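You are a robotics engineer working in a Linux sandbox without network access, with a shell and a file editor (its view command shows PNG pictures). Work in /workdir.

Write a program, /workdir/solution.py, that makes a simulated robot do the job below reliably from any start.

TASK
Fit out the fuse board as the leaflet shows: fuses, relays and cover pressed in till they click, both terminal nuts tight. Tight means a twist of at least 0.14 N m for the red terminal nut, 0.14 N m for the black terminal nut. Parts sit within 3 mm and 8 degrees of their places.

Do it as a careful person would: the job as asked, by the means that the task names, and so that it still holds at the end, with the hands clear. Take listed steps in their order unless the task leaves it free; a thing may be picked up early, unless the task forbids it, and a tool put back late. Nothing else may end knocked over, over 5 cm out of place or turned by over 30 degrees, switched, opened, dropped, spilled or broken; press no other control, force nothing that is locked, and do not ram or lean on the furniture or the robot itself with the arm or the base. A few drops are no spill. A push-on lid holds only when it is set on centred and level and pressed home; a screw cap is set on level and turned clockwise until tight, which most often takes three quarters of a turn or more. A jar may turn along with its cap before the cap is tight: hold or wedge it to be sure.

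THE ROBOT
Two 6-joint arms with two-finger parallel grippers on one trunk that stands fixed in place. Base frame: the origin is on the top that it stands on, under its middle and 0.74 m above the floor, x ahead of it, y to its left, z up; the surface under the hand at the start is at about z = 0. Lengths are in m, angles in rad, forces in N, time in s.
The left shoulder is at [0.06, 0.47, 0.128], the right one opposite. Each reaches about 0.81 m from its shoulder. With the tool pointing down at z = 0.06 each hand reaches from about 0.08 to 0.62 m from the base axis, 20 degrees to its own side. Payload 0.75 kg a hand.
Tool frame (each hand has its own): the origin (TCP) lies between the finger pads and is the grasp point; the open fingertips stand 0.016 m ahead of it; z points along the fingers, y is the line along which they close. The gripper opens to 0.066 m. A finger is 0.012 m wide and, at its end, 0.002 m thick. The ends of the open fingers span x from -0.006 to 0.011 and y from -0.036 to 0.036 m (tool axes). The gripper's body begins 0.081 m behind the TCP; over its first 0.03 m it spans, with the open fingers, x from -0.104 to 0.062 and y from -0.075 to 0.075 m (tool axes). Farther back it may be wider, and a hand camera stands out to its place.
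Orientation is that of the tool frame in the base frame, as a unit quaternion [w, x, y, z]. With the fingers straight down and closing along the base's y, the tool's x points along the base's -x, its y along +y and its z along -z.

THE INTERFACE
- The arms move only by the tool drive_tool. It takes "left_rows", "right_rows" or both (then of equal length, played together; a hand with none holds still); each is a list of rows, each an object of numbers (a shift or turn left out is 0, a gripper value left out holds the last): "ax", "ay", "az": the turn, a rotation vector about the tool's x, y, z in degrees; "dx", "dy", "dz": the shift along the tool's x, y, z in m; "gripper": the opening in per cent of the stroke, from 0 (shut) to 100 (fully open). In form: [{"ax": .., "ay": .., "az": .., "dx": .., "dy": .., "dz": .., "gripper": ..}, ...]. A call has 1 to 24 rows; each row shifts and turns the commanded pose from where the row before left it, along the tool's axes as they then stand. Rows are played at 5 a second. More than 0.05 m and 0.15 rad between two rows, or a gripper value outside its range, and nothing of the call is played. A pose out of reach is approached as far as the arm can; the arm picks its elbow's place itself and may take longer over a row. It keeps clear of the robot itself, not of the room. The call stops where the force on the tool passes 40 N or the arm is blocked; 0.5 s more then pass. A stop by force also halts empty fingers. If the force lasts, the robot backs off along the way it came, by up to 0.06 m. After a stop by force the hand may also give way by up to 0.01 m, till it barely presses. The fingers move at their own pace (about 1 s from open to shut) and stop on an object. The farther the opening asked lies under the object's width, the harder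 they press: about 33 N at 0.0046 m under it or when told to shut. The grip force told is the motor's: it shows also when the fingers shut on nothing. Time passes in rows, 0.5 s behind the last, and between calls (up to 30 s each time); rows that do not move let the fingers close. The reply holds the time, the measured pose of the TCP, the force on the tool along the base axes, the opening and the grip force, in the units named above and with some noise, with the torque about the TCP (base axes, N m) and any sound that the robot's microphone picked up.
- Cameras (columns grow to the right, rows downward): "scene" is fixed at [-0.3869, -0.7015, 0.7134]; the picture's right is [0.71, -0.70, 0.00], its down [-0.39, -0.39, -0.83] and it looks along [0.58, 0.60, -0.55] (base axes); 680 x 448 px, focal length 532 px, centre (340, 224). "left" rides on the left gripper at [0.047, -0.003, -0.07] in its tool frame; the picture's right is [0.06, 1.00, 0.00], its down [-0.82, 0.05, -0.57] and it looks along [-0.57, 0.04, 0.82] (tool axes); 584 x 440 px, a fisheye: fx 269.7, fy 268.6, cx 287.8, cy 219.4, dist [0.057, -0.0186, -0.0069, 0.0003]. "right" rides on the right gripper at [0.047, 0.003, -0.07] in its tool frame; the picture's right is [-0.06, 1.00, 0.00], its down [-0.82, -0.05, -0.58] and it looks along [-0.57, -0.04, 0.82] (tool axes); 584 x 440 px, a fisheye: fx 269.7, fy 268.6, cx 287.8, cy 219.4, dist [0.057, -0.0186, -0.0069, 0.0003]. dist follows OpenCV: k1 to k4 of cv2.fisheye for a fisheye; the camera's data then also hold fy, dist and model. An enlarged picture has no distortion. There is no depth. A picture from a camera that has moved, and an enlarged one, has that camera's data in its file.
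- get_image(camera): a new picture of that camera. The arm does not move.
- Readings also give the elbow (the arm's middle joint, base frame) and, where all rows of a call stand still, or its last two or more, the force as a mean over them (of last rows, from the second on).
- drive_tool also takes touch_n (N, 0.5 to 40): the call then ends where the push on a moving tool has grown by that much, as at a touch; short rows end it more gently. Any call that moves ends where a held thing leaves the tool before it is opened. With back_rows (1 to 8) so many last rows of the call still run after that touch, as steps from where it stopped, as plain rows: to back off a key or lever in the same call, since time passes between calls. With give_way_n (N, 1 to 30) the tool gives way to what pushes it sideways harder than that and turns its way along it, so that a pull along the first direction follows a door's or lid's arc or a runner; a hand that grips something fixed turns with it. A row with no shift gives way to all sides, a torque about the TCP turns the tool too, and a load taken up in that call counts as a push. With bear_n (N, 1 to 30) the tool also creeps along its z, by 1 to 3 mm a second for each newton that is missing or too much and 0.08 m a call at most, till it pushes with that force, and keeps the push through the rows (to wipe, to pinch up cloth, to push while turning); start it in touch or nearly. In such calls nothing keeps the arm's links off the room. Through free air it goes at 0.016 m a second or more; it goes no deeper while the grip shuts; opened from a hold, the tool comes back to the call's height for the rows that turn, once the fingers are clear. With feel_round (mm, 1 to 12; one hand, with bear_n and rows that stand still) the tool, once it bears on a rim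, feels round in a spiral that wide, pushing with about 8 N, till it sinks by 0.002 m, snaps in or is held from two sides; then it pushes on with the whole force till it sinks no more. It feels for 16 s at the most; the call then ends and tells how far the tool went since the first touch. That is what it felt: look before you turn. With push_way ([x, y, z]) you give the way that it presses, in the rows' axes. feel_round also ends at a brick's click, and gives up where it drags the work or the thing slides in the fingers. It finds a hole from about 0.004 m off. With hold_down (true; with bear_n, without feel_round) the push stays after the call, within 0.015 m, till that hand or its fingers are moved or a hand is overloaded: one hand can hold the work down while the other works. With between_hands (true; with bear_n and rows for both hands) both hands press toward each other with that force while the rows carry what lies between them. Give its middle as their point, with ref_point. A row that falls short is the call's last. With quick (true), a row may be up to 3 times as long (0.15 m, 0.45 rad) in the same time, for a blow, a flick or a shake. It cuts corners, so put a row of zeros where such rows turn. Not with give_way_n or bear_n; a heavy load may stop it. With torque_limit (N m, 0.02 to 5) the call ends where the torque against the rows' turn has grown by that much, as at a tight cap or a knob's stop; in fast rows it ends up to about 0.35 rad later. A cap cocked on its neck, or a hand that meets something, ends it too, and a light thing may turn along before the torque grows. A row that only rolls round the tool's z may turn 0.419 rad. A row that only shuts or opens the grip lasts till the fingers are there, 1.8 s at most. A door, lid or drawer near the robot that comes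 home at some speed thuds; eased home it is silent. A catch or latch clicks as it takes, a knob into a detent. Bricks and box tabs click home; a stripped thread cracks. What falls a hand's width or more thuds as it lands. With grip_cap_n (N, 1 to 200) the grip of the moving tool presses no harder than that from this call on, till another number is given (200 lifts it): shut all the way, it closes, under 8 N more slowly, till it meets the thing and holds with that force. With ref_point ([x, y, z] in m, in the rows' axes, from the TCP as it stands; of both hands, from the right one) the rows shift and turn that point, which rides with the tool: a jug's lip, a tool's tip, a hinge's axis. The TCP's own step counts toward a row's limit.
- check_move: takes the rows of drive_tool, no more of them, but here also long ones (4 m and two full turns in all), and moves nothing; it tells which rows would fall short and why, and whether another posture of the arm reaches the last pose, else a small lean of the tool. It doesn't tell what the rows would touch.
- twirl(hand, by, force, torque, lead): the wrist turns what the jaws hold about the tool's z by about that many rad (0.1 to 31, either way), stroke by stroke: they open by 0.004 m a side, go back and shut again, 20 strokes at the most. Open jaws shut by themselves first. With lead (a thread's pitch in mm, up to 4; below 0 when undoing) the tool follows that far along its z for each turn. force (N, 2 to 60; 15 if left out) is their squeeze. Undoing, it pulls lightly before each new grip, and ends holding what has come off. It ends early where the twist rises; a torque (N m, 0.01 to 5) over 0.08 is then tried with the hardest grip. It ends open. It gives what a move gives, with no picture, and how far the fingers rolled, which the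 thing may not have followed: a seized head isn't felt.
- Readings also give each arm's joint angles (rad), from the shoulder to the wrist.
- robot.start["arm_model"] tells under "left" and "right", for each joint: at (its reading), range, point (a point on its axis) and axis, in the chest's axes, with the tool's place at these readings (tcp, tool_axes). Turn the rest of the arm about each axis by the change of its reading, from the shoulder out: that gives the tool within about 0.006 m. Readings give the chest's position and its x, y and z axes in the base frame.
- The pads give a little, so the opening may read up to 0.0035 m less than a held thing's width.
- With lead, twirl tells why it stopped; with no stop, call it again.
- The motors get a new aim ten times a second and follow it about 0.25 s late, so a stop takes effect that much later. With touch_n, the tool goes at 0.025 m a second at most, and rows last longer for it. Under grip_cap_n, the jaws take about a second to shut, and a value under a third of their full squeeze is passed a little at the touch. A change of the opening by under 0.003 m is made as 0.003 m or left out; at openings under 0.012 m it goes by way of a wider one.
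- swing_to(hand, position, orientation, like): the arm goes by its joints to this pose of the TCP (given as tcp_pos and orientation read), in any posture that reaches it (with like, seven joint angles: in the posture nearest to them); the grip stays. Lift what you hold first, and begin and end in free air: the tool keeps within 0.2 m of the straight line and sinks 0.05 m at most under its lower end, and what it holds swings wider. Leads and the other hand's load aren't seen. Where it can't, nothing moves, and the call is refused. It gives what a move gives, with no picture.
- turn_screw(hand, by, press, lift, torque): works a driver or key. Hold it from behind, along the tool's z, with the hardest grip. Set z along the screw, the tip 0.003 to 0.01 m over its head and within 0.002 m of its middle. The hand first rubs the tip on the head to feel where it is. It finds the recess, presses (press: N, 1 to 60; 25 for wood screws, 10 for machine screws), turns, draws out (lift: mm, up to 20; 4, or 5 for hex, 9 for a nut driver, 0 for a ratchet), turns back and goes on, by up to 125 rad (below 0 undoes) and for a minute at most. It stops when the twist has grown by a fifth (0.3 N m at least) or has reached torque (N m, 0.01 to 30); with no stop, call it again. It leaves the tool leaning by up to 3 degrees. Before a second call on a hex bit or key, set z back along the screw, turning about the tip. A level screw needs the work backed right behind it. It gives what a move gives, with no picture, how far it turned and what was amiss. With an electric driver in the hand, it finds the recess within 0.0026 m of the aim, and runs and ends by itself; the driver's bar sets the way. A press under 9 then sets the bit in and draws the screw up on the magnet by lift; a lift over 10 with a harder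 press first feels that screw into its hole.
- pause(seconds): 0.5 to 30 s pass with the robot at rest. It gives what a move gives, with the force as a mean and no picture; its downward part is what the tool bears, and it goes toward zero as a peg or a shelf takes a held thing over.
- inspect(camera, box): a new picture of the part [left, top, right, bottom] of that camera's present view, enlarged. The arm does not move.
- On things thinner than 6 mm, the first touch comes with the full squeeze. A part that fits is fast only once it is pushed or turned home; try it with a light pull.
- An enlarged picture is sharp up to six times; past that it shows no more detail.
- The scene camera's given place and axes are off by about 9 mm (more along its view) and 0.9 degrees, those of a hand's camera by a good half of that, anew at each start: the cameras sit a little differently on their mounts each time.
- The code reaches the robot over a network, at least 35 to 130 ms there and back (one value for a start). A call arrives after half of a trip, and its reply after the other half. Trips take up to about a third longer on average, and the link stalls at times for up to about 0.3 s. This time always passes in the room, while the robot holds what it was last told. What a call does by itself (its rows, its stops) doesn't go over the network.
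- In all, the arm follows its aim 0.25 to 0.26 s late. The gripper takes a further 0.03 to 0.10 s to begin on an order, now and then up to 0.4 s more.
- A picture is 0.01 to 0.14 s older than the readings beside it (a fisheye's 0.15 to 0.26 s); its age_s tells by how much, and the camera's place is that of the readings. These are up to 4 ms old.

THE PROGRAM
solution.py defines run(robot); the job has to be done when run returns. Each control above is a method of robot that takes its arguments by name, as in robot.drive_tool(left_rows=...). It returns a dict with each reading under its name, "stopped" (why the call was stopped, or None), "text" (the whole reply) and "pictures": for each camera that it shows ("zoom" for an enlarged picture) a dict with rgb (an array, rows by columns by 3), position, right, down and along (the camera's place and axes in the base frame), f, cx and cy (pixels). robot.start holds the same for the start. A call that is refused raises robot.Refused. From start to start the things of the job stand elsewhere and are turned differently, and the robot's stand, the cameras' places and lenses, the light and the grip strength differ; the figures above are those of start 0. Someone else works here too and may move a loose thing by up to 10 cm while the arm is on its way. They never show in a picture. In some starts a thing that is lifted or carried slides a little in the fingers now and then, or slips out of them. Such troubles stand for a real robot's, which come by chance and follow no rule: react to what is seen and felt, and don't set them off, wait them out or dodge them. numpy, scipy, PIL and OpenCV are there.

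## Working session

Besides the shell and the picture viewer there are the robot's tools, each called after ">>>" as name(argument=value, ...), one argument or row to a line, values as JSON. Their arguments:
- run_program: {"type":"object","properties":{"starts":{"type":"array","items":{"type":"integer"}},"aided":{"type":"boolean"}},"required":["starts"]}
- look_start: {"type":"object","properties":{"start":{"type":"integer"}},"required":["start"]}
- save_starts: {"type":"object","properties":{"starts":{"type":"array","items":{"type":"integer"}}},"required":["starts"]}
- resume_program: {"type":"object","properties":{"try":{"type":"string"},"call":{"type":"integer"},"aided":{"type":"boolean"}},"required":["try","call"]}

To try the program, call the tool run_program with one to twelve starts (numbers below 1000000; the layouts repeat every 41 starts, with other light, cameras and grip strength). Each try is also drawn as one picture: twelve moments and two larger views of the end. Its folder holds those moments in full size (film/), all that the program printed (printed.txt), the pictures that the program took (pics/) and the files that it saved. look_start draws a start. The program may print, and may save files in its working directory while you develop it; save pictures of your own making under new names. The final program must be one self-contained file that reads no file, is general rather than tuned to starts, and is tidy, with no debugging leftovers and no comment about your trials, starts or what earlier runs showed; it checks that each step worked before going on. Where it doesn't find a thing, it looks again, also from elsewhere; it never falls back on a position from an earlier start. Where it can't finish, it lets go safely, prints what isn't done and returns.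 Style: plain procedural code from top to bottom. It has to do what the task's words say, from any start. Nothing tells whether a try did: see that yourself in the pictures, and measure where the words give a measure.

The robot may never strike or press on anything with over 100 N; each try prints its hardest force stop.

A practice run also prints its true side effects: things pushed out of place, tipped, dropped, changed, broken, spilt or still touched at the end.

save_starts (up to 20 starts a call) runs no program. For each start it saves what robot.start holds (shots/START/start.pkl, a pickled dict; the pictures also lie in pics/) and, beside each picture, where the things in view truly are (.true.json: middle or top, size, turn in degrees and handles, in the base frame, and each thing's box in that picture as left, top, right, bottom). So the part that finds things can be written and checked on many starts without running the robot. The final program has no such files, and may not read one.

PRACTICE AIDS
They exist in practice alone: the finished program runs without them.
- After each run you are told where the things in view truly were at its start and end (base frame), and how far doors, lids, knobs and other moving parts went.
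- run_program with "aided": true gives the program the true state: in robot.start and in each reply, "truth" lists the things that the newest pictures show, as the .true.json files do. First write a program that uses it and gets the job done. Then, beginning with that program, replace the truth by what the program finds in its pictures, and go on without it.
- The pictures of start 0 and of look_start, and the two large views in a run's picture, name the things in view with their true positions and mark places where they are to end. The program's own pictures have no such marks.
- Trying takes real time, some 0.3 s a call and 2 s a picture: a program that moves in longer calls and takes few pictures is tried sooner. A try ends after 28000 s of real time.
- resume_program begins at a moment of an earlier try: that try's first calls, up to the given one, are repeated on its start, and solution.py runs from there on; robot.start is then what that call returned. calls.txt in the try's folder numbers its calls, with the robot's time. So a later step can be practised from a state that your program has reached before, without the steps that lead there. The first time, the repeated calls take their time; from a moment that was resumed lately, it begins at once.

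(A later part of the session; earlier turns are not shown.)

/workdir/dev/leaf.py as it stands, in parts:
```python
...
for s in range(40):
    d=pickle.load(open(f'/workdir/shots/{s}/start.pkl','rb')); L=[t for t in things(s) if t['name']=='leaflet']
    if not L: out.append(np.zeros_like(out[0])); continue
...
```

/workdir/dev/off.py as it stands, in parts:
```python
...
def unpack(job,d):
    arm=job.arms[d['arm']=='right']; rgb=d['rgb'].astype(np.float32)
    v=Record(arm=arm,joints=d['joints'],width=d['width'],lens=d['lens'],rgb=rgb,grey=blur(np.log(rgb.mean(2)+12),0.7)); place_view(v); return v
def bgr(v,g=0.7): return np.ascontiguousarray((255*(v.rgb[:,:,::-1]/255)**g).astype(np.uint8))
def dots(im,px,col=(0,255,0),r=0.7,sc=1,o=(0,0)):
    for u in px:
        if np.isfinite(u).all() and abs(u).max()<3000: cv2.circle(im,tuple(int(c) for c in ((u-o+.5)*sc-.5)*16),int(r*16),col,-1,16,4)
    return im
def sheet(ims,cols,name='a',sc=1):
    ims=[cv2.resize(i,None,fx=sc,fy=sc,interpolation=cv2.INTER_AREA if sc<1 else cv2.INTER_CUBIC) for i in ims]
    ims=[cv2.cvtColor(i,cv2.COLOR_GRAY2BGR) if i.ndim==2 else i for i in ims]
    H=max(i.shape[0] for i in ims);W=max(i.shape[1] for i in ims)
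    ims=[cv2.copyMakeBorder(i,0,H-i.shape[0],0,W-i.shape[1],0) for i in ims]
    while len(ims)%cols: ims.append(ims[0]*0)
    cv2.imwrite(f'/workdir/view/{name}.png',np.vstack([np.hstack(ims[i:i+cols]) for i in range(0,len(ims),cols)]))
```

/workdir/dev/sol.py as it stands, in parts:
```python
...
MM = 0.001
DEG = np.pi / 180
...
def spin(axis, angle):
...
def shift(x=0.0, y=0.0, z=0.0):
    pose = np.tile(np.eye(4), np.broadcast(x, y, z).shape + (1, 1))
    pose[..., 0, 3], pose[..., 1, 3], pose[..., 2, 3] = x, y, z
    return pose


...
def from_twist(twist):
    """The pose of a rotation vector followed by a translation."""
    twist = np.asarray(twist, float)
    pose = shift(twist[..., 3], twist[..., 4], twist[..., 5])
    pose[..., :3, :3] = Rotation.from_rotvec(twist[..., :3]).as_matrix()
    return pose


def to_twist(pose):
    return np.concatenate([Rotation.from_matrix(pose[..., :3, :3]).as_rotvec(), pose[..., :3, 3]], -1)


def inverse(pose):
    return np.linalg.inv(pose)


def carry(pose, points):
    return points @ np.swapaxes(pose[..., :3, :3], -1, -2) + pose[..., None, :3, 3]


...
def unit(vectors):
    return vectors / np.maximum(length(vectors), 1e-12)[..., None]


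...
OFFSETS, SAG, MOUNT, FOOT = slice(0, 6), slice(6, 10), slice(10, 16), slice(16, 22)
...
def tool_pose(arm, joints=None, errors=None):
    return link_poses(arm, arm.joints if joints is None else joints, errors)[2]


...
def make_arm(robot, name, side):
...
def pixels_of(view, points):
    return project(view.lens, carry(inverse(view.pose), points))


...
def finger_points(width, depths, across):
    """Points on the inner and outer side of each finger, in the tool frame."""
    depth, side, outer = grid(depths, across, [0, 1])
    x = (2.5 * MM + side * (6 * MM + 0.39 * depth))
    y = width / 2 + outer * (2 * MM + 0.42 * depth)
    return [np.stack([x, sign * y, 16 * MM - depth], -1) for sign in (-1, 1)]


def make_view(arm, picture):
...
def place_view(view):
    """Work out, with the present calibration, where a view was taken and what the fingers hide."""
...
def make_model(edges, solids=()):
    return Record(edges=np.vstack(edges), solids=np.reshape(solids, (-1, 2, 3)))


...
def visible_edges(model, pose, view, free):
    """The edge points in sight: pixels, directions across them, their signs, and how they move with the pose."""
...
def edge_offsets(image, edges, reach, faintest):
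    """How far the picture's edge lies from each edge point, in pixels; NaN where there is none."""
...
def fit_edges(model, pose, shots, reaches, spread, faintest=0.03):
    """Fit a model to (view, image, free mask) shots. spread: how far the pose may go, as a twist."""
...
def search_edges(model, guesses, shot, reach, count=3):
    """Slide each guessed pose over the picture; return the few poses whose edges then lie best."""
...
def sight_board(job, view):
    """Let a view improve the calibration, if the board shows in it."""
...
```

>>> run_program(
  starts=[0,2,5,12,14,29],
)

```text
start 0: the program crashed; ended at 29 s after 18 calls; force stops 0; side effects: none; picture: runs/014_start0/film.png
truly, at the start (base frame, m): blue fuse middle [0.366, 0.113, 0.008], turned -178.0 degrees; red fuse middle [0.143, -0.002, 0.005], turned -120.0 degrees; orange fuse middle [0.166, -0.263, 0.005], turned -105.0 degrees; yellow fuse middle [0.162, 0.211, 0.005], turned -135.0 degrees; green fuse middle [0.415, 0.232, 0.005], turned 1.0 degrees; yellow fuse middle [0.198, 0.082, 0.005], turned -116.0 degrees; orange fuse middle [0.439, 0.12, 0.005], turned -178.0 degrees; black relay middle [0.369, 0.293, 0.018], turned -99.0 degrees; cream relay middle [0.349, 0.052, 0.018], turned -180.0 degrees; red terminal nut middle [0.084, -0.206, 0.008], turned -155.0 degrees; black terminal nut middle [0.412, -0.084, 0.008], turned 159.0 degrees; fuse cover middle [0.309, -0.437, 0.033], turned -60.0 degrees; leaflet middle [0.59, -0.038, 0.133], turned -95.0 degrees
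truly, at the end (base frame, m): blue fuse middle [0.366, 0.113, 0.008], turned -178.0 degrees; red fuse middle [0.143, -0.002, 0.005], turned -120.0 degrees; orange fuse middle [0.166, -0.263, 0.005], turned -105.0 degrees; yellow fuse middle [0.162, 0.211, 0.005], turned -135.0 degrees; green fuse middle [0.415, 0.232, 0.005], turned 1.0 degrees; yellow fuse middle [0.198, 0.082, 0.005], turned -116.0 degrees; orange fuse middle [0.439, 0.12, 0.005], turned -178.0 degrees; black relay middle [0.369, 0.293, 0.018], turned -99.0 degrees; cream relay middle [0.349, 0.052, 0.018], turned -180.0 degrees; black terminal nut middle [0.412, -0.084, 0.008], turned 159.0 degrees; fuse cover middle [0.309, -0.437, 0.033], turned -60.0 degrees; leaflet middle [0.59, -0.038, 0.133], turned -95.0 degrees
Traceback (most recent call last):
  File "solution.py", line 785, in run
    vs.append(keep(glance(job,arm,c,0.24 if 'cover' in t['name'] else 0.165,[10,25,40],[v for v in vs if v],0.008),t))
                   ~~~~~~^^^^^^^^^^^^^^^^^^^^^^^^^^^^^^^^^^^^^^^^^^^^^^^^^^^^^^^^^^^^^^^^^^^^^^^^^^^^^^^^^^^^^^^^^
  File "solution.py", line 739, in glance
    travel(job, arm, joints[some[free.argmax()]])
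    ~~~~~~^^^^^^^^^^^^^^^^^^^^^^^^^^^^^^^^^^^^^^^
  File "solution.py", line 600, in travel
    raise Setback(f"the {arm.name} arm finds no free way")
<run_path>.Setback: the left arm finds no free way

start 2: the program ran to its end; ended at 120 s after 92 calls; force stops 0; side effects: none; picture: runs/014_start2/film.png
truly, at the start (base frame, m): blue fuse middle [0.428, 0.028, 0.005], turned -107.0 degrees; red fuse middle [0.081, 0.185, 0.005], turned -2.0 degrees; orange fuse middle [0.176, 0.08, 0.005], turned 170.0 degrees; green fuse middle [0.394, 0.171, 0.005], turned 35.0 degrees; yellow fuse middle [0.24, 0.312, 0.007], turned -69.0 degrees; green fuse middle [0.125, -0.007, 0.005], turned -37.0 degrees; yellow fuse middle [0.435, 0.158, 0.005], turned 99.0 degrees; orange fuse middle [0.493, 0.338, 0.005], turned 21.0 degrees; black relay middle [0.18, 0.254, 0.018], turned 135.0 degrees; cream relay middle [0.332, 0.374, 0.018], turned 4.0 degrees; red terminal nut middle [0.154, -0.154, 0.008], turned 97.0 degrees; black terminal nut middle [0.212, -0.12, 0.008], turned 136.0 degrees; fuse cover middle [0.385, -0.37, 0.033], turned -24.0 degrees; leaflet middle [0.567, 0.01, 0.133], turned -91.0 degrees
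truly, at the end (base frame, m): blue fuse middle [0.428, 0.028, 0.005], turned -107.0 degrees; red fuse middle [0.081, 0.185, 0.005], turned -2.0 degrees; orange fuse middle [0.176, 0.08, 0.005], turned 170.0 degrees; green fuse middle [0.394, 0.171, 0.005], turned 35.0 degrees; yellow fuse middle [0.24, 0.312, 0.007], turned -69.0 degrees; green fuse middle [0.125, -0.007, 0.005], turned -37.0 degrees; yellow fuse middle [0.435, 0.158, 0.005], turned 99.0 degrees; orange fuse middle [0.493, 0.338, 0.005], turned 21.0 degrees; black relay middle [0.18, 0.254, 0.018], turned 135.0 degrees; cream relay middle [0.332, 0.374, 0.018], turned 4.0 degrees; red terminal nut middle [0.154, -0.154, 0.008], turned 97.0 degrees; black terminal nut middle [0.212, -0.12, 0.008], turned 136.0 degrees; fuse cover middle [0.385, -0.37, 0.033], turned -24.0 degrees; leaflet middle [0.567, 0.01, 0.133], turned -91.0 degrees
[308.66 -49.81 -90.13] 18

start 5: the program ran to its end; ended at 96 s after 62 calls; force stops 0; side effects: none; picture: runs/014_start5/film.png
truly, at the start (base frame, m): blue fuse middle [0.199, -0.017, 0.005], turned -10.0 degrees; red fuse middle [0.165, 0.304, 0.005], turned -118.0 degrees; orange fuse middle [0.437, 0.095, 0.005], turned 63.0 degrees; green fuse middle [0.035, 0.169, 0.005], turned 22.0 degrees; yellow fuse middle [0.248, 0.166, 0.026], turned 135.0 degrees; green fuse middle [0.108, 0.211, 0.005], turned -21.0 degrees; yellow fuse middle [0.128, 0.095, 0.005], turned 116.0 degrees; orange fuse middle [0.394, 0.35, 0.005], turned 102.0 degrees; black relay middle [0.316, 0.358, 0.018], turned 25.0 degrees; cream relay middle [0.203, 0.362, 0.018], turned 37.0 degrees; red terminal nut middle [0.108, -0.132, 0.008], turned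 87.0 degrees; black terminal nut middle [0.272, -0.466, 0.008], turned 67.0 degrees; fuse cover middle [0.416, -0.342, 0.033], turned 97.0 degrees; leaflet middle [0.616, -0.103, 0.133], turned -90.0 degrees
truly, at the end (base frame, m): blue fuse middle [0.199, -0.017, 0.005], turned -10.0 degrees; red fuse middle [0.165, 0.304, 0.005], turned -118.0 degrees; orange fuse middle [0.437, 0.095, 0.005], turned 63.0 degrees; green fuse middle [0.035, 0.169, 0.005], turned 22.0 degrees; yellow fuse middle [0.248, 0.166, 0.026], turned 135.0 degrees; green fuse middle [0.108, 0.211, 0.005], turned -21.0 degrees; yellow fuse middle [0.128, 0.095, 0.005], turned 116.0 degrees; orange fuse middle [0.394, 0.35, 0.005], turned 102.0 degrees; black relay middle [0.316, 0.358, 0.018], turned 25.0 degrees; cream relay middle [0.203, 0.362, 0.018], turned 37.0 degrees; red terminal nut middle [0.108, -0.132, 0.008], turned 87.0 degrees; black terminal nut middle [0.272, -0.466, 0.008], turned 67.0 degrees; fuse cover middle [0.416, -0.342, 0.033], turned 97.0 degrees
none survey
[301.4   12.53 -93.  ] 6

start 12: the program ran to its end; ended at 102 s after 65 calls; force stops 0; side effects: none; picture: runs/014_start12/film.png
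truly, at the start (base frame, m): blue fuse middle [0.412, 0.199, 0.008], turned 138.0 degrees; red fuse middle [0.329, 0.423, 0.005], turned -78.0 degrees; orange fuse middle [0.225, 0.038, 0.005], turned 31.0 degrees; green fuse middle [0.283, 0.161, 0.005], turned 119.0 degrees; yellow fuse middle [0.519, 0.003, 0.005], turned 161.0 degrees; green fuse middle [0.279, 0.286, 0.009], turned 0.0 degrees; yellow fuse middle [0.168, 0.242, 0.005], turned 37.0 degrees; orange fuse middle [0.21, 0.169, 0.005], turned -71.0 degrees; black relay middle [0.458, 0.338, 0.018], turned -136.0 degrees; cream relay middle [0.452, 0.07, 0.018], turned 58.0 degrees; red terminal nut middle [0.152, -0.078, 0.008], turned -23.0 degrees; black terminal nut middle [0.427, -0.195, 0.008], turned -11.0 degrees; fuse cover middle [0.308, -0.333, 0.033], turned -9.0 degrees; leaflet middle [0.66, 0.001, 0.133], turned -91.0 degrees
truly, at the end (base frame, m): blue fuse middle [0.412, 0.199, 0.008], turned 138.0 degrees; red fuse middle [0.329, 0.423, 0.005], turned -78.0 degrees; orange fuse middle [0.225, 0.038, 0.005], turned 31.0 degrees; green fuse middle [0.283, 0.161, 0.005], turned 119.0 degrees; yellow fuse middle [0.519, 0.003, 0.005], turned 161.0 degrees; green fuse middle [0.279, 0.286, 0.009], turned 0.0 degrees; yellow fuse middle [0.168, 0.242, 0.005], turned 37.0 degrees; orange fuse middle [0.21, 0.169, 0.005], turned -71.0 degrees; black relay middle [0.458, 0.338, 0.018], turned -136.0 degrees; cream relay middle [0.452, 0.07, 0.018], turned 58.0 degrees; red terminal nut middle [0.152, -0.078, 0.008], turned -23.0 degrees; black terminal nut middle [0.427, -0.195, 0.008], turned -11.0 degrees; fuse cover middle [0.308, -0.333, 0.033], turned -9.0 degrees
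none survey
[360.14  -0.86 -90.1 ] 20

start 14: the program ran to its end; ended at 106 s after 66 calls; force stops 0; side effects: none; picture: runs/014_start14/film.png
truly, at the start (base frame, m): blue fuse middle [0.373, 0.161, 0.01], turned -178.0 degrees; red fuse middle [0.164, 0.349, 0.005], turned -125.0 degrees; orange fuse middle [0.063, 0.181, 0.005], turned 60.0 degrees; green fuse middle [0.374, 0.284, 0.021], turned 90.0 degrees; yellow fuse middle [0.548, 0.296, 0.005], turned 125.0 degrees; green fuse middle [0.131, 0.168, 0.005], turned -123.0 degrees; yellow fuse middle [0.481, 0.117, 0.005], turned -86.0 degrees; orange fuse middle [0.267, 0.418, 0.005], turned -163.0 degrees; black relay middle [0.229, 0.135, 0.018], turned 92.0 degrees; cream relay middle [0.109, 0.053, 0.018], turned -174.0 degrees; red terminal nut middle [0.23, 0.085, 0.008], turned 147.0 degrees; black terminal nut middle [0.474, -0.076, 0.008], turned -120.0 degrees; fuse cover middle [0.382, -0.344, 0.033], turned -31.0 degrees; leaflet middle [0.627, 0.009, 0.133], turned -94.0 degrees
truly, at the end (base frame, m): blue fuse middle [0.373, 0.161, 0.01], turned -178.0 degrees; red fuse middle [0.164, 0.349, 0.005], turned -125.0 degrees; orange fuse middle [0.063, 0.181, 0.005], turned 60.0 degrees; green fuse middle [0.374, 0.284, 0.021], turned 90.0 degrees; yellow fuse middle [0.548, 0.296, 0.005], turned 125.0 degrees; green fuse middle [0.131, 0.168, 0.005], turned -123.0 degrees; yellow fuse middle [0.481, 0.117, 0.005], turned -86.0 degrees; orange fuse middle [0.267, 0.418, 0.005], turned -163.0 degrees; black relay middle [0.229, 0.135, 0.018], turned 92.0 degrees; cream relay middle [0.109, 0.053, 0.018], turned -174.0 degrees; red terminal nut middle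 [0.23, 0.085, 0.008], turned 147.0 degrees; black terminal nut middle [0.474, -0.076, 0.008], turned -120.0 degrees; fuse cover middle [0.382, -0.344, 0.033], turned -31.0 degrees; leaflet middle [0.627, 0.009, 0.133], turned -94.0 degrees
[362.23   2.77 -89.79] 17

start 29: the program ran to its end; ended at 105 s after 66 calls; force stops 0; side effects: none; picture: runs/014_start29/film.png
truly, at the start (base frame, m): blue fuse middle [0.385, -0.003, 0.005], turned -164.0 degrees; red fuse middle [0.242, 0.263, 0.02], turned 60.0 degrees; orange fuse middle [0.062, 0.061, 0.005], turned -119.0 degrees; green fuse middle [0.326, 0.178, 0.008], turned 180.0 degrees; yellow fuse middle [0.158, 0.285, 0.015], turned -89.0 degrees; green fuse middle [0.357, 0.244, 0.005], turned 168.0 degrees; yellow fuse middle [0.165, 0.352, 0.005], turned -115.0 degrees; orange fuse middle [0.147, 0.034, 0.005], turned -30.0 degrees; black relay middle [0.35, 0.042, 0.018], turned -147.0 degrees; cream relay middle [0.099, 0.274, 0.018], turned 107.0 degrees; red terminal nut middle [0.084, -0.314, 0.008], turned -116.0 degrees; black terminal nut middle [0.114, -0.075, 0.008], turned -129.0 degrees; fuse cover middle [0.3, -0.353, 0.033], turned -28.0 degrees; leaflet middle [0.531, 0.032, 0.133], turned -83.0 degrees
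truly, at the end (base frame, m): blue fuse middle [0.385, -0.003, 0.005], turned -164.0 degrees; red fuse middle [0.242, 0.263, 0.02], turned 60.0 degrees; orange fuse middle [0.062, 0.061, 0.005], turned -119.0 degrees; green fuse middle [0.326, 0.178, 0.008], turned 180.0 degrees; yellow fuse middle [0.158, 0.285, 0.015], turned -89.0 degrees; green fuse middle [0.357, 0.244, 0.005], turned 168.0 degrees; yellow fuse middle [0.165, 0.352, 0.005], turned -115.0 degrees; orange fuse middle [0.147, 0.034, 0.005], turned -30.0 degrees; black relay middle [0.35, 0.042, 0.018], turned -147.0 degrees; cream relay middle [0.099, 0.274, 0.018], turned 107.0 degrees; red terminal nut middle [0.084, -0.314, 0.008], turned -116.0 degrees; black terminal nut middle [0.114, -0.075, 0.008], turned -129.0 degrees; fuse cover middle [0.3, -0.353, 0.033], turned -28.0 degrees; leaflet middle [0.531, 0.032, 0.133], turned -83.0 degrees
none survey
[260.25 -48.24 -89.08] 18
```

```bash
ls -la --time-style=full-iso /workdir/runs/014*/views.pkl
```

```text
-rw-r--r-- 1 agent agent  8630638 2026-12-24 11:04:50.828541419 +0000 /workdir/runs/014_start0/views.pkl
-rw-r--r-- 1 agent agent 26371335 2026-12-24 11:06:39.288536548 +0000 /workdir/runs/014_start12/views.pkl
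-rw-r--r-- 1 agent agent 27142588 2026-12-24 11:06:31.224536910 +0000 /workdir/runs/014_start14/views.pkl
-rw-r--r-- 1 agent agent 32541334 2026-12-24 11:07:07.032535302 +0000 /workdir/runs/014_start2/views.pkl
-rw-r--r-- 1 agent agent 27142609 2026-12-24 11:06:32.408536857 +0000 /workdir/runs/014_start29/views.pkl
-rw-r--r-- 1 agent agent 25600116 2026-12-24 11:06:26.720537113 +0000 /workdir/runs/014_start5/views.pkl
```

```bash
cd /workdir/dev && cat >> off.py <<'E'
def load(path):
    st,D=pickle.load(open(path,'rb')); robot=Record(start=st)
    job=Record(arms=[make_arm(robot,'left',1),make_arm(robot,'right',-1)],parts=[],sightings=[],views=[],fixtures={},random=np.random.default_rng(0))
    V=[unpack(job,d) for d in D]
    for v,d in zip(V,D): v.tag=d.get('tag')
    return job,V,st
E
cat > t2.py <<'E'
from off import *
job,V,st=load('/workdir/runs/014_start2/views.pkl')
for v in V: place_view(v); f=sight_board(job,v)
for a in job.arms: print(a.errors[OFFSETS]/DEG,a.errors[SAG]*1000,a.errors[MOUNT]*np.repeat([57.3,1000],3),a.errors[FOOT]*np.repeat([57.3,1000],3))
F=[v for v in V if v.tag=='fingers']; ims=[]
for v in F:
    place_view(v); im=bgr(v,0.5); print(v.width)
    for P in finger_points(v.width,np.arange(0,50,5)*MM,[-1,1]): dots(im,pixels_of(v,carry(tool_pose(v.arm,v.joints),P)),r=1)
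    ims.append(im)
sheet([ims[i] for i in (3,0,2,7,5,6)],3)
pickle.dump((job,F),open('/tmp/F.pkl','wb'))
E
python3 t2.py
```

```text
[-1.38 -0.17  0.47  4.11 -0.07 -0.07] [ 0.5  -1.64  2.17 -1.23] [-0.21 -0.04  0.13 -1.65 -0.44  2.91] [-0.08  0.04 -0.02 -0.12 -2.35  0.08]
[ 0.47  0.04  0.27 -1.94  0.02  1.96] [-0.27 -2.26 -1.76 -6.92] [ 0.02 -0.35  1.02 -0.83 -3.78  7.42] [-0.15 -0.25  0.01  0.12  2.35 -0.42]
0.044
0.022
0.0
0.066
0.044
0.022
0.0
0.066
```

View /workdir/view/a.png

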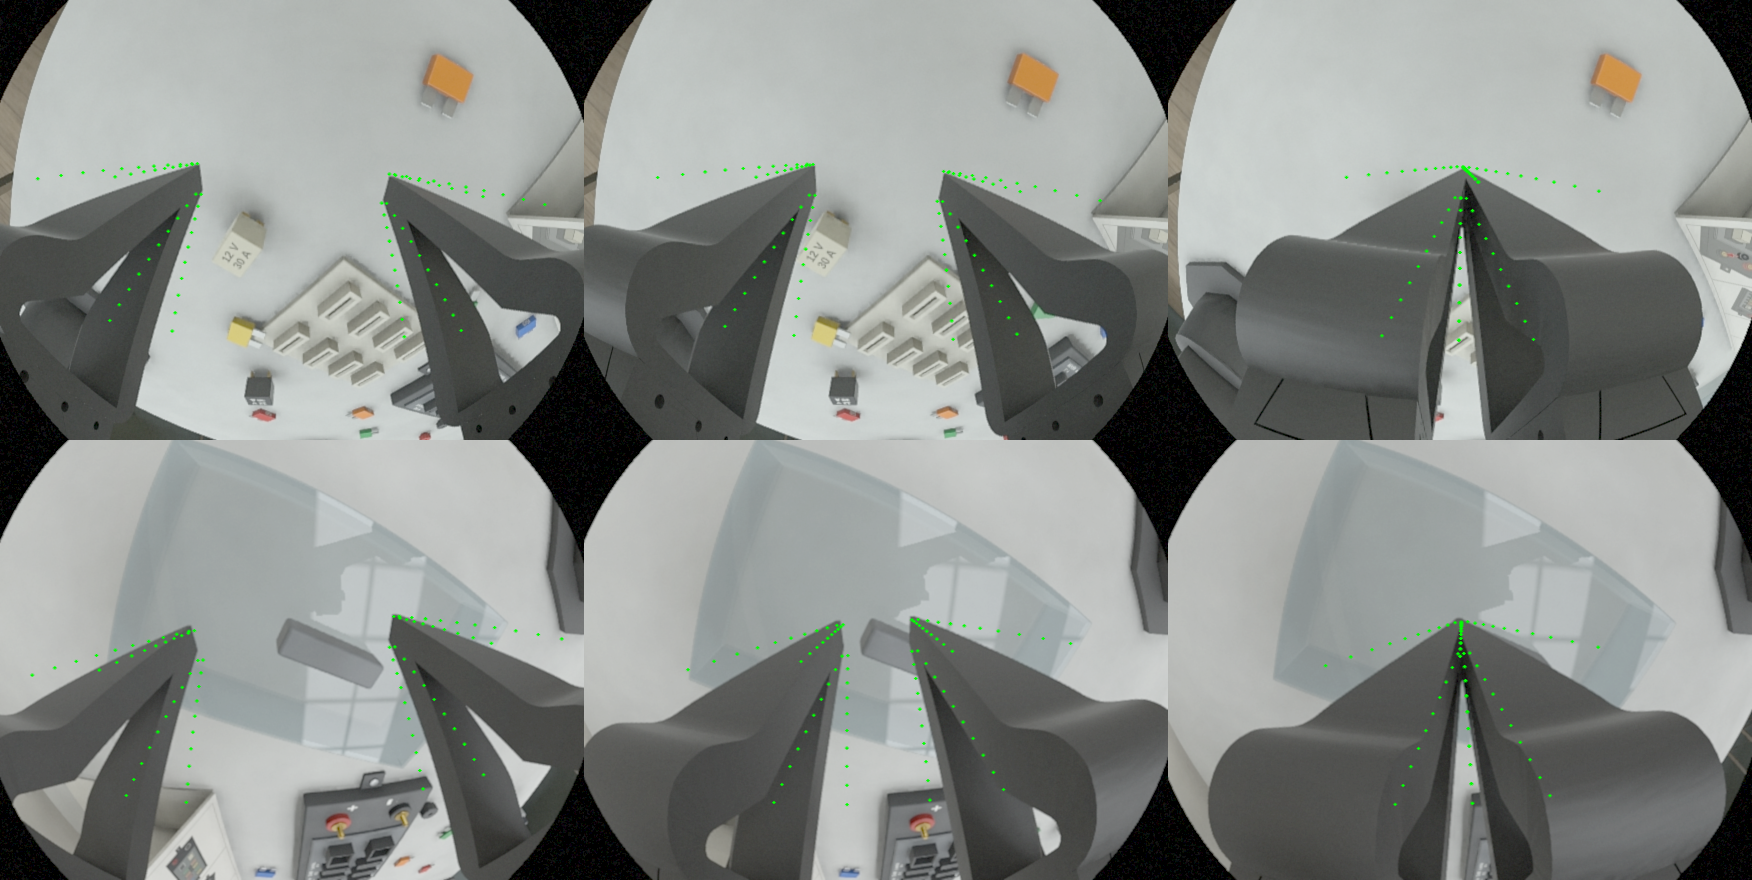

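```bash
cd /workdir/dev && cat > t3.py <<'E'
from off import *
job,F=pickle.load(open('/tmp/F.pkl','rb'))
def fmodel(p,w):
    xa,xb,ax,ay,cx,cy,t0,zt,ya=p; E=[]
    for s in (-1,1):
        m=np.array([1,s,1.])*MM; o=np.array([0,s*w/2,0])
        for a,b,out,step in (([xa,ya,zt],[xa-ax*45,ya+ay*45,zt-45],[-.5,-1,0],2.49),([xa+1,0,zt],[xb-1,0,zt],[0,-1,0],None),([xb,t0,zt],[xb+cx*32,t0+cy*32,zt-32],[1,1,0],1.99)):
            a=np.array(a)*m+o; b=np.array(b)*m+o; t=unit(b-a); e=unit(np.array([.047,0,-.069])-a); n=unit(np.cross(t,e)); n*=np.sign(n@(np.array(out)*m)); e=unit(e-t*(e@t))
            k=6 if step is None else 16
            E+=[[*(a+(b-a)*(i+1)/(k+1)),*t,*unit(e+n),*unit(n-e),1,0] for i in range(k)]
    return make_model([np.array(E)])
p=np.array([-2,8.5,.4,.17,.05,.45,1.5,16,0.])
G=[]  # groups: [arm mount pose estimate (tool in camera), prior mean, prior spread, views]
for k in (0,1):
    a=job.arms[k]; T=inverse(a.mount@from_twist(a.errors[MOUNT])); G.append([T,T,np.r_[[.004]*3,[.001]*3],F[4*k:4*k+4]])
for s in range(40):
    d=pickle.load(open(f'/workdir/shots/{s}/start.pkl','rb'))
    for h in ('left','right'):
        a=make_arm(Record(start=d),h,1 if h=='left' else -1); v=make_view(a,d['pictures'][h]); T=inverse(a.mount); G.append([T,T,np.r_[[.02]*3,[.004]*3],[v]])
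one=np.ones((440,584),np.float32)
for g in G:
    for v in g[3]: v.pose=np.eye(4); v.rgb=None
def sel(v,T,p):
    M=fmodel(p,v.width); e=visible_edges(M,T,v,one); return e
for it,reach in enumerate([10,8,6,4,3,3,2,2,2]):
    H=np.diag(1/np.array([3,3,.3,.3,.3,.3,1,.3,.5])**2); b=np.zeros(9); b[7]=(16-p[7])/.09; b[8]=-p[8]/.25; R=[]
    for g in G:
        v=g[3][-1]
        if it==0 and len(g[3])==1: g[0]=search_edges(fmodel(p,v.width),[g[1]@spin(Z,a*DEG) for a in (-4,-2,0,2,4)],(v,v.grey,one),36,1)[0]
        Haa=np.diag(1/g[2]**2); ba=-Haa@to_twist(inverse(g[1])@g[0]); Hab=np.zeros((6,9)); Hbb=np.zeros((9,9)); bb=np.zeros(9)
        for v in g[3]:
            e=sel(v,g[0],p); o=edge_offsets(v.grey,e,reach,0.1); ok=np.isfinite(o)
            if v.width<0.01: ok&=np.tile(np.arange(38)>=22,2)[:len(ok)]
            D=[sel(v,g[0],p+1e-3*x).pixels for x in np.eye(9)]
            if any(len(x)!=len(o) for x in D): continue
            Jb=np.stack([((x-e.pixels)*e.across).sum(1)/1e-3 for x in D],1)[ok]; Ja=e.slopes[ok]; o=o[ok]; w=1/(1+(o/max(.5,reach/2))**2)/.5**2; R+=list(o)
            Haa+=Ja.T*w@Ja; ba+=Ja.T*w@o; Hab+=Ja.T*w@Jb; Hbb+=Jb.T*w@Jb; bb+=Jb.T*w@o
        S=np.linalg.solve(Haa,Hab); H+=Hbb-Hab.T@S; b+=bb-S.T@ba; g[4:]=[np.linalg.solve(Haa,ba),S]
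    x=np.linalg.solve(H,b); p=p+x
    for g in G: g[0]=g[0]@from_twist(g[4]-g[5]@x)
    print(reach,len(R),np.median(np.abs(R)).round(3),p)
D=np.array([to_twist(g[1]@inverse(g[0])) for g in G])*np.repeat([57.3,1000],3); print(D[:2],D[2:].mean(0),D[2:].std(0))
print([to_twist(inverse(g[1])@g[0])*np.repeat([57.3,1000],3) for g in G[:2]])
ims=[dots(cv2.resize((np.exp(v.grey*0.5)*17).astype(np.uint8)[130:330,90:490],None,fx=1.5,fy=1.5)[...,None].repeat(3,2),sel(v,g[0],p).pixels,sc=1.5,o=(90,130)) for g in G[:3] for v in g[3]]
sheet(ims,3)
E
python3 t3.py
```

```text
10 5491 2.152 [ 0.6  11.18  0.48  0.19 -0.13  0.82 -1.88 16.33 -0.68]
8 5503 1.025 [-0.89  9.67  0.39  0.14 -0.02  0.67  0.76 16.42  0.16]
6 5585 0.746 [-0.06 10.61  0.35  0.12 -0.07  0.8  -1.6  16.39 -0.35]
4 5307 0.627 [ 0.22 10.87  0.31  0.1  -0.05  0.79 -2.46 16.38 -0.47]
3 5095 0.486 [ 0.17 10.71  0.29  0.09 -0.04  0.76 -2.12 16.35 -0.43]
3 5115 0.41 [ 0.19 10.59  0.29  0.09 -0.03  0.74 -1.89 16.32 -0.44]
2 4885 0.353 [ 0.03 10.02  0.28  0.08 -0.    0.68 -0.61 16.28 -0.37]
2 4896 0.313 [-0.14  9.69  0.28  0.08  0.02  0.64  0.16 16.22 -0.3 ]
2 4885 0.284 [-0.24  9.46  0.27  0.08  0.03  0.62  0.77 16.17 -0.25]
[[-0.   -0.07 -0.84 -0.15 -0.43 -1.96]
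 [ 0.2   0.31 -0.69  0.53  1.23  0.24]] [-0.02 -0.03  0.04  0.12  0.25  0.33] [3.79 3.38 1.31 6.33 5.78 3.95]
[array([-0.55,  0.04,  0.65, -1.48,  0.36,  1.33]), array([-0.13, -0.21,  0.75,  0.99, -0.91,  0.34])]
```

View /workdir/view/a.png

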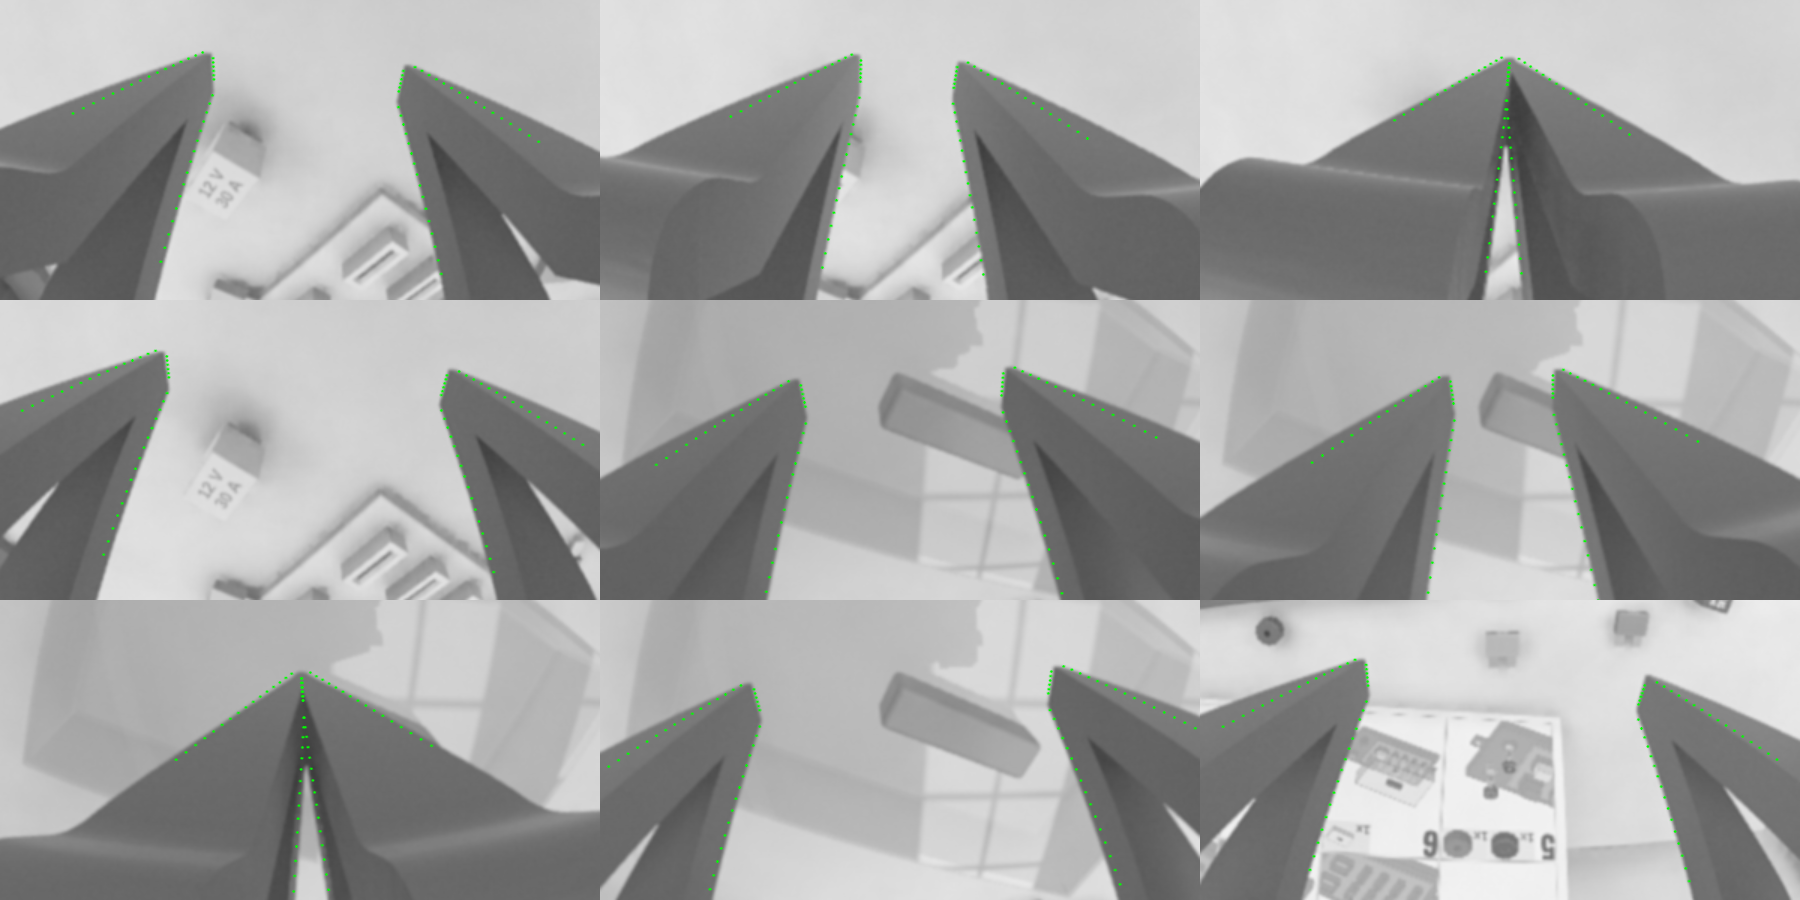

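```bash
cd /workdir/dev && python3 - <<'E'
s=open('t3.py').read()
s=s.replace("p=np.array([-2,8.5,.4,.17,.05,.45,1.5,16,0.])","p=np.array([-.5,9.,.29,.08,.14,.5,1.5,16,0.])")
s=s.replace("for it,reach in enumerate([10,8,6,4,3,3,2,2,2]):","ALL=G\nfor it,reach in enumerate([16,16,12,8,6,4,3,3,5,4,3,3,2,2,2,2]):\n    G=ALL[:2] if it<8 else ALL")
s=s.replace("if it==0 and len","if it==8 and len").replace("g[0]=search_edges(fmodel(p,v.width),[g[1]@spin(Z,a*DEG) for a in (-4,-2,0,2,4)],(v,v.grey,one),36,1)[0]",
 "M=fmodel(p,v.width); g[0]=max([fit_edges(M,T,[(v,v.grey,one)],[6,4,3,2],g[2],0.1) for T in search_edges(M,[g[1]@shift(z=z)@spin(Z,a*DEG) for a in (-4,-2,0,2,4) for z in np.arange(-9,10,3)*MM],(v,v.grey,one),40,3)],key=lambda f:f.matched).pose")
s=s.replace("edge_offsets(v.grey,e,reach,0.1)","edge_offsets(v.grey,e,reach,0.2)")
s=s.replace("D=np.array([to_twist(g[1]@inverse(g[0]))","D=np.array([to_twist(g[1]@inverse(g[0]))").replace("D[2:].std(0))","D[2:].std(0),np.percentile(abs(D[2:]),[50,90,100],axis=0))")
open('t3.py','w').write(s)
E
python3 t3.py
```

```text
16 509 2.69 [-1.71  9.65  0.34  0.09  0.2   0.46 -0.42 16.    0.37]
16 512 0.364 [-1.66  9.39  0.35  0.1   0.2   0.44 -0.18 16.01  0.3 ]
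12 512 0.245 [-1.19  9.36  0.36  0.1   0.2   0.44 -0.17 16.01  0.06]
8 511 0.203 [-1.1   9.37  0.36  0.1   0.2   0.44 -0.17 16.01  0.04]
6 509 0.195 [-1.01  9.37  0.36  0.1   0.2   0.44 -0.17 16.01 -0.  ]
4 508 0.175 [-0.93  9.38  0.36  0.1   0.2   0.44 -0.18 16.01 -0.04]
3 508 0.17 [-0.91  9.38  0.36  0.1   0.2   0.44 -0.19 16.01 -0.05]
3 509 0.167 [-0.91  9.38  0.36  0.1   0.2   0.44 -0.18 16.01 -0.05]
5 5799 0.122 [-0.28  9.49  0.38  0.11  0.2   0.45 -0.18 16.35 -0.26]
4 5822 0.086 [-0.26  9.48  0.38  0.11  0.2   0.45 -0.16 16.34 -0.26]
3 5829 0.08 [-0.3   9.46  0.37  0.11  0.2   0.45 -0.11 16.34 -0.24]
3 5843 0.077 [-0.3   9.46  0.38  0.11  0.2   0.45 -0.11 16.34 -0.24]
2 5824 0.076 [-0.31  9.44  0.38  0.11  0.2   0.45 -0.07 16.34 -0.23]
2 5828 0.074 [-0.32  9.43  0.38  0.11  0.2   0.45 -0.02 16.34 -0.23]
2 5827 0.073 [-0.33  9.43  0.38  0.11  0.2   0.45 -0.01 16.34 -0.23]
2 5826 0.073 [-0.33  9.42  0.38  0.11  0.2   0.45  0.   16.34 -0.23]
[[ 0.17  0.09 -0.32 -0.47 -0.71 -0.99]
 [ 0.06  0.42 -0.94  0.34  0.62  1.19]] [-0.1   0.19  0.01 -0.33  0.36 -0.67] [0.84 0.51 0.43 3.72 3.34 5.75] [[ 0.27  0.34  0.2   2.28  2.5   4.28]
 [ 0.54  0.64  0.53  6.18  5.67  9.54]
 [ 6.85  2.97  2.45  8.93  8.39 13.86]]
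[array([-0.12, -0.16,  0.32, -1.34,  0.42,  0.25]), array([-0.19, -0.07,  1.02,  1.16, -0.88, -0.67])]
```

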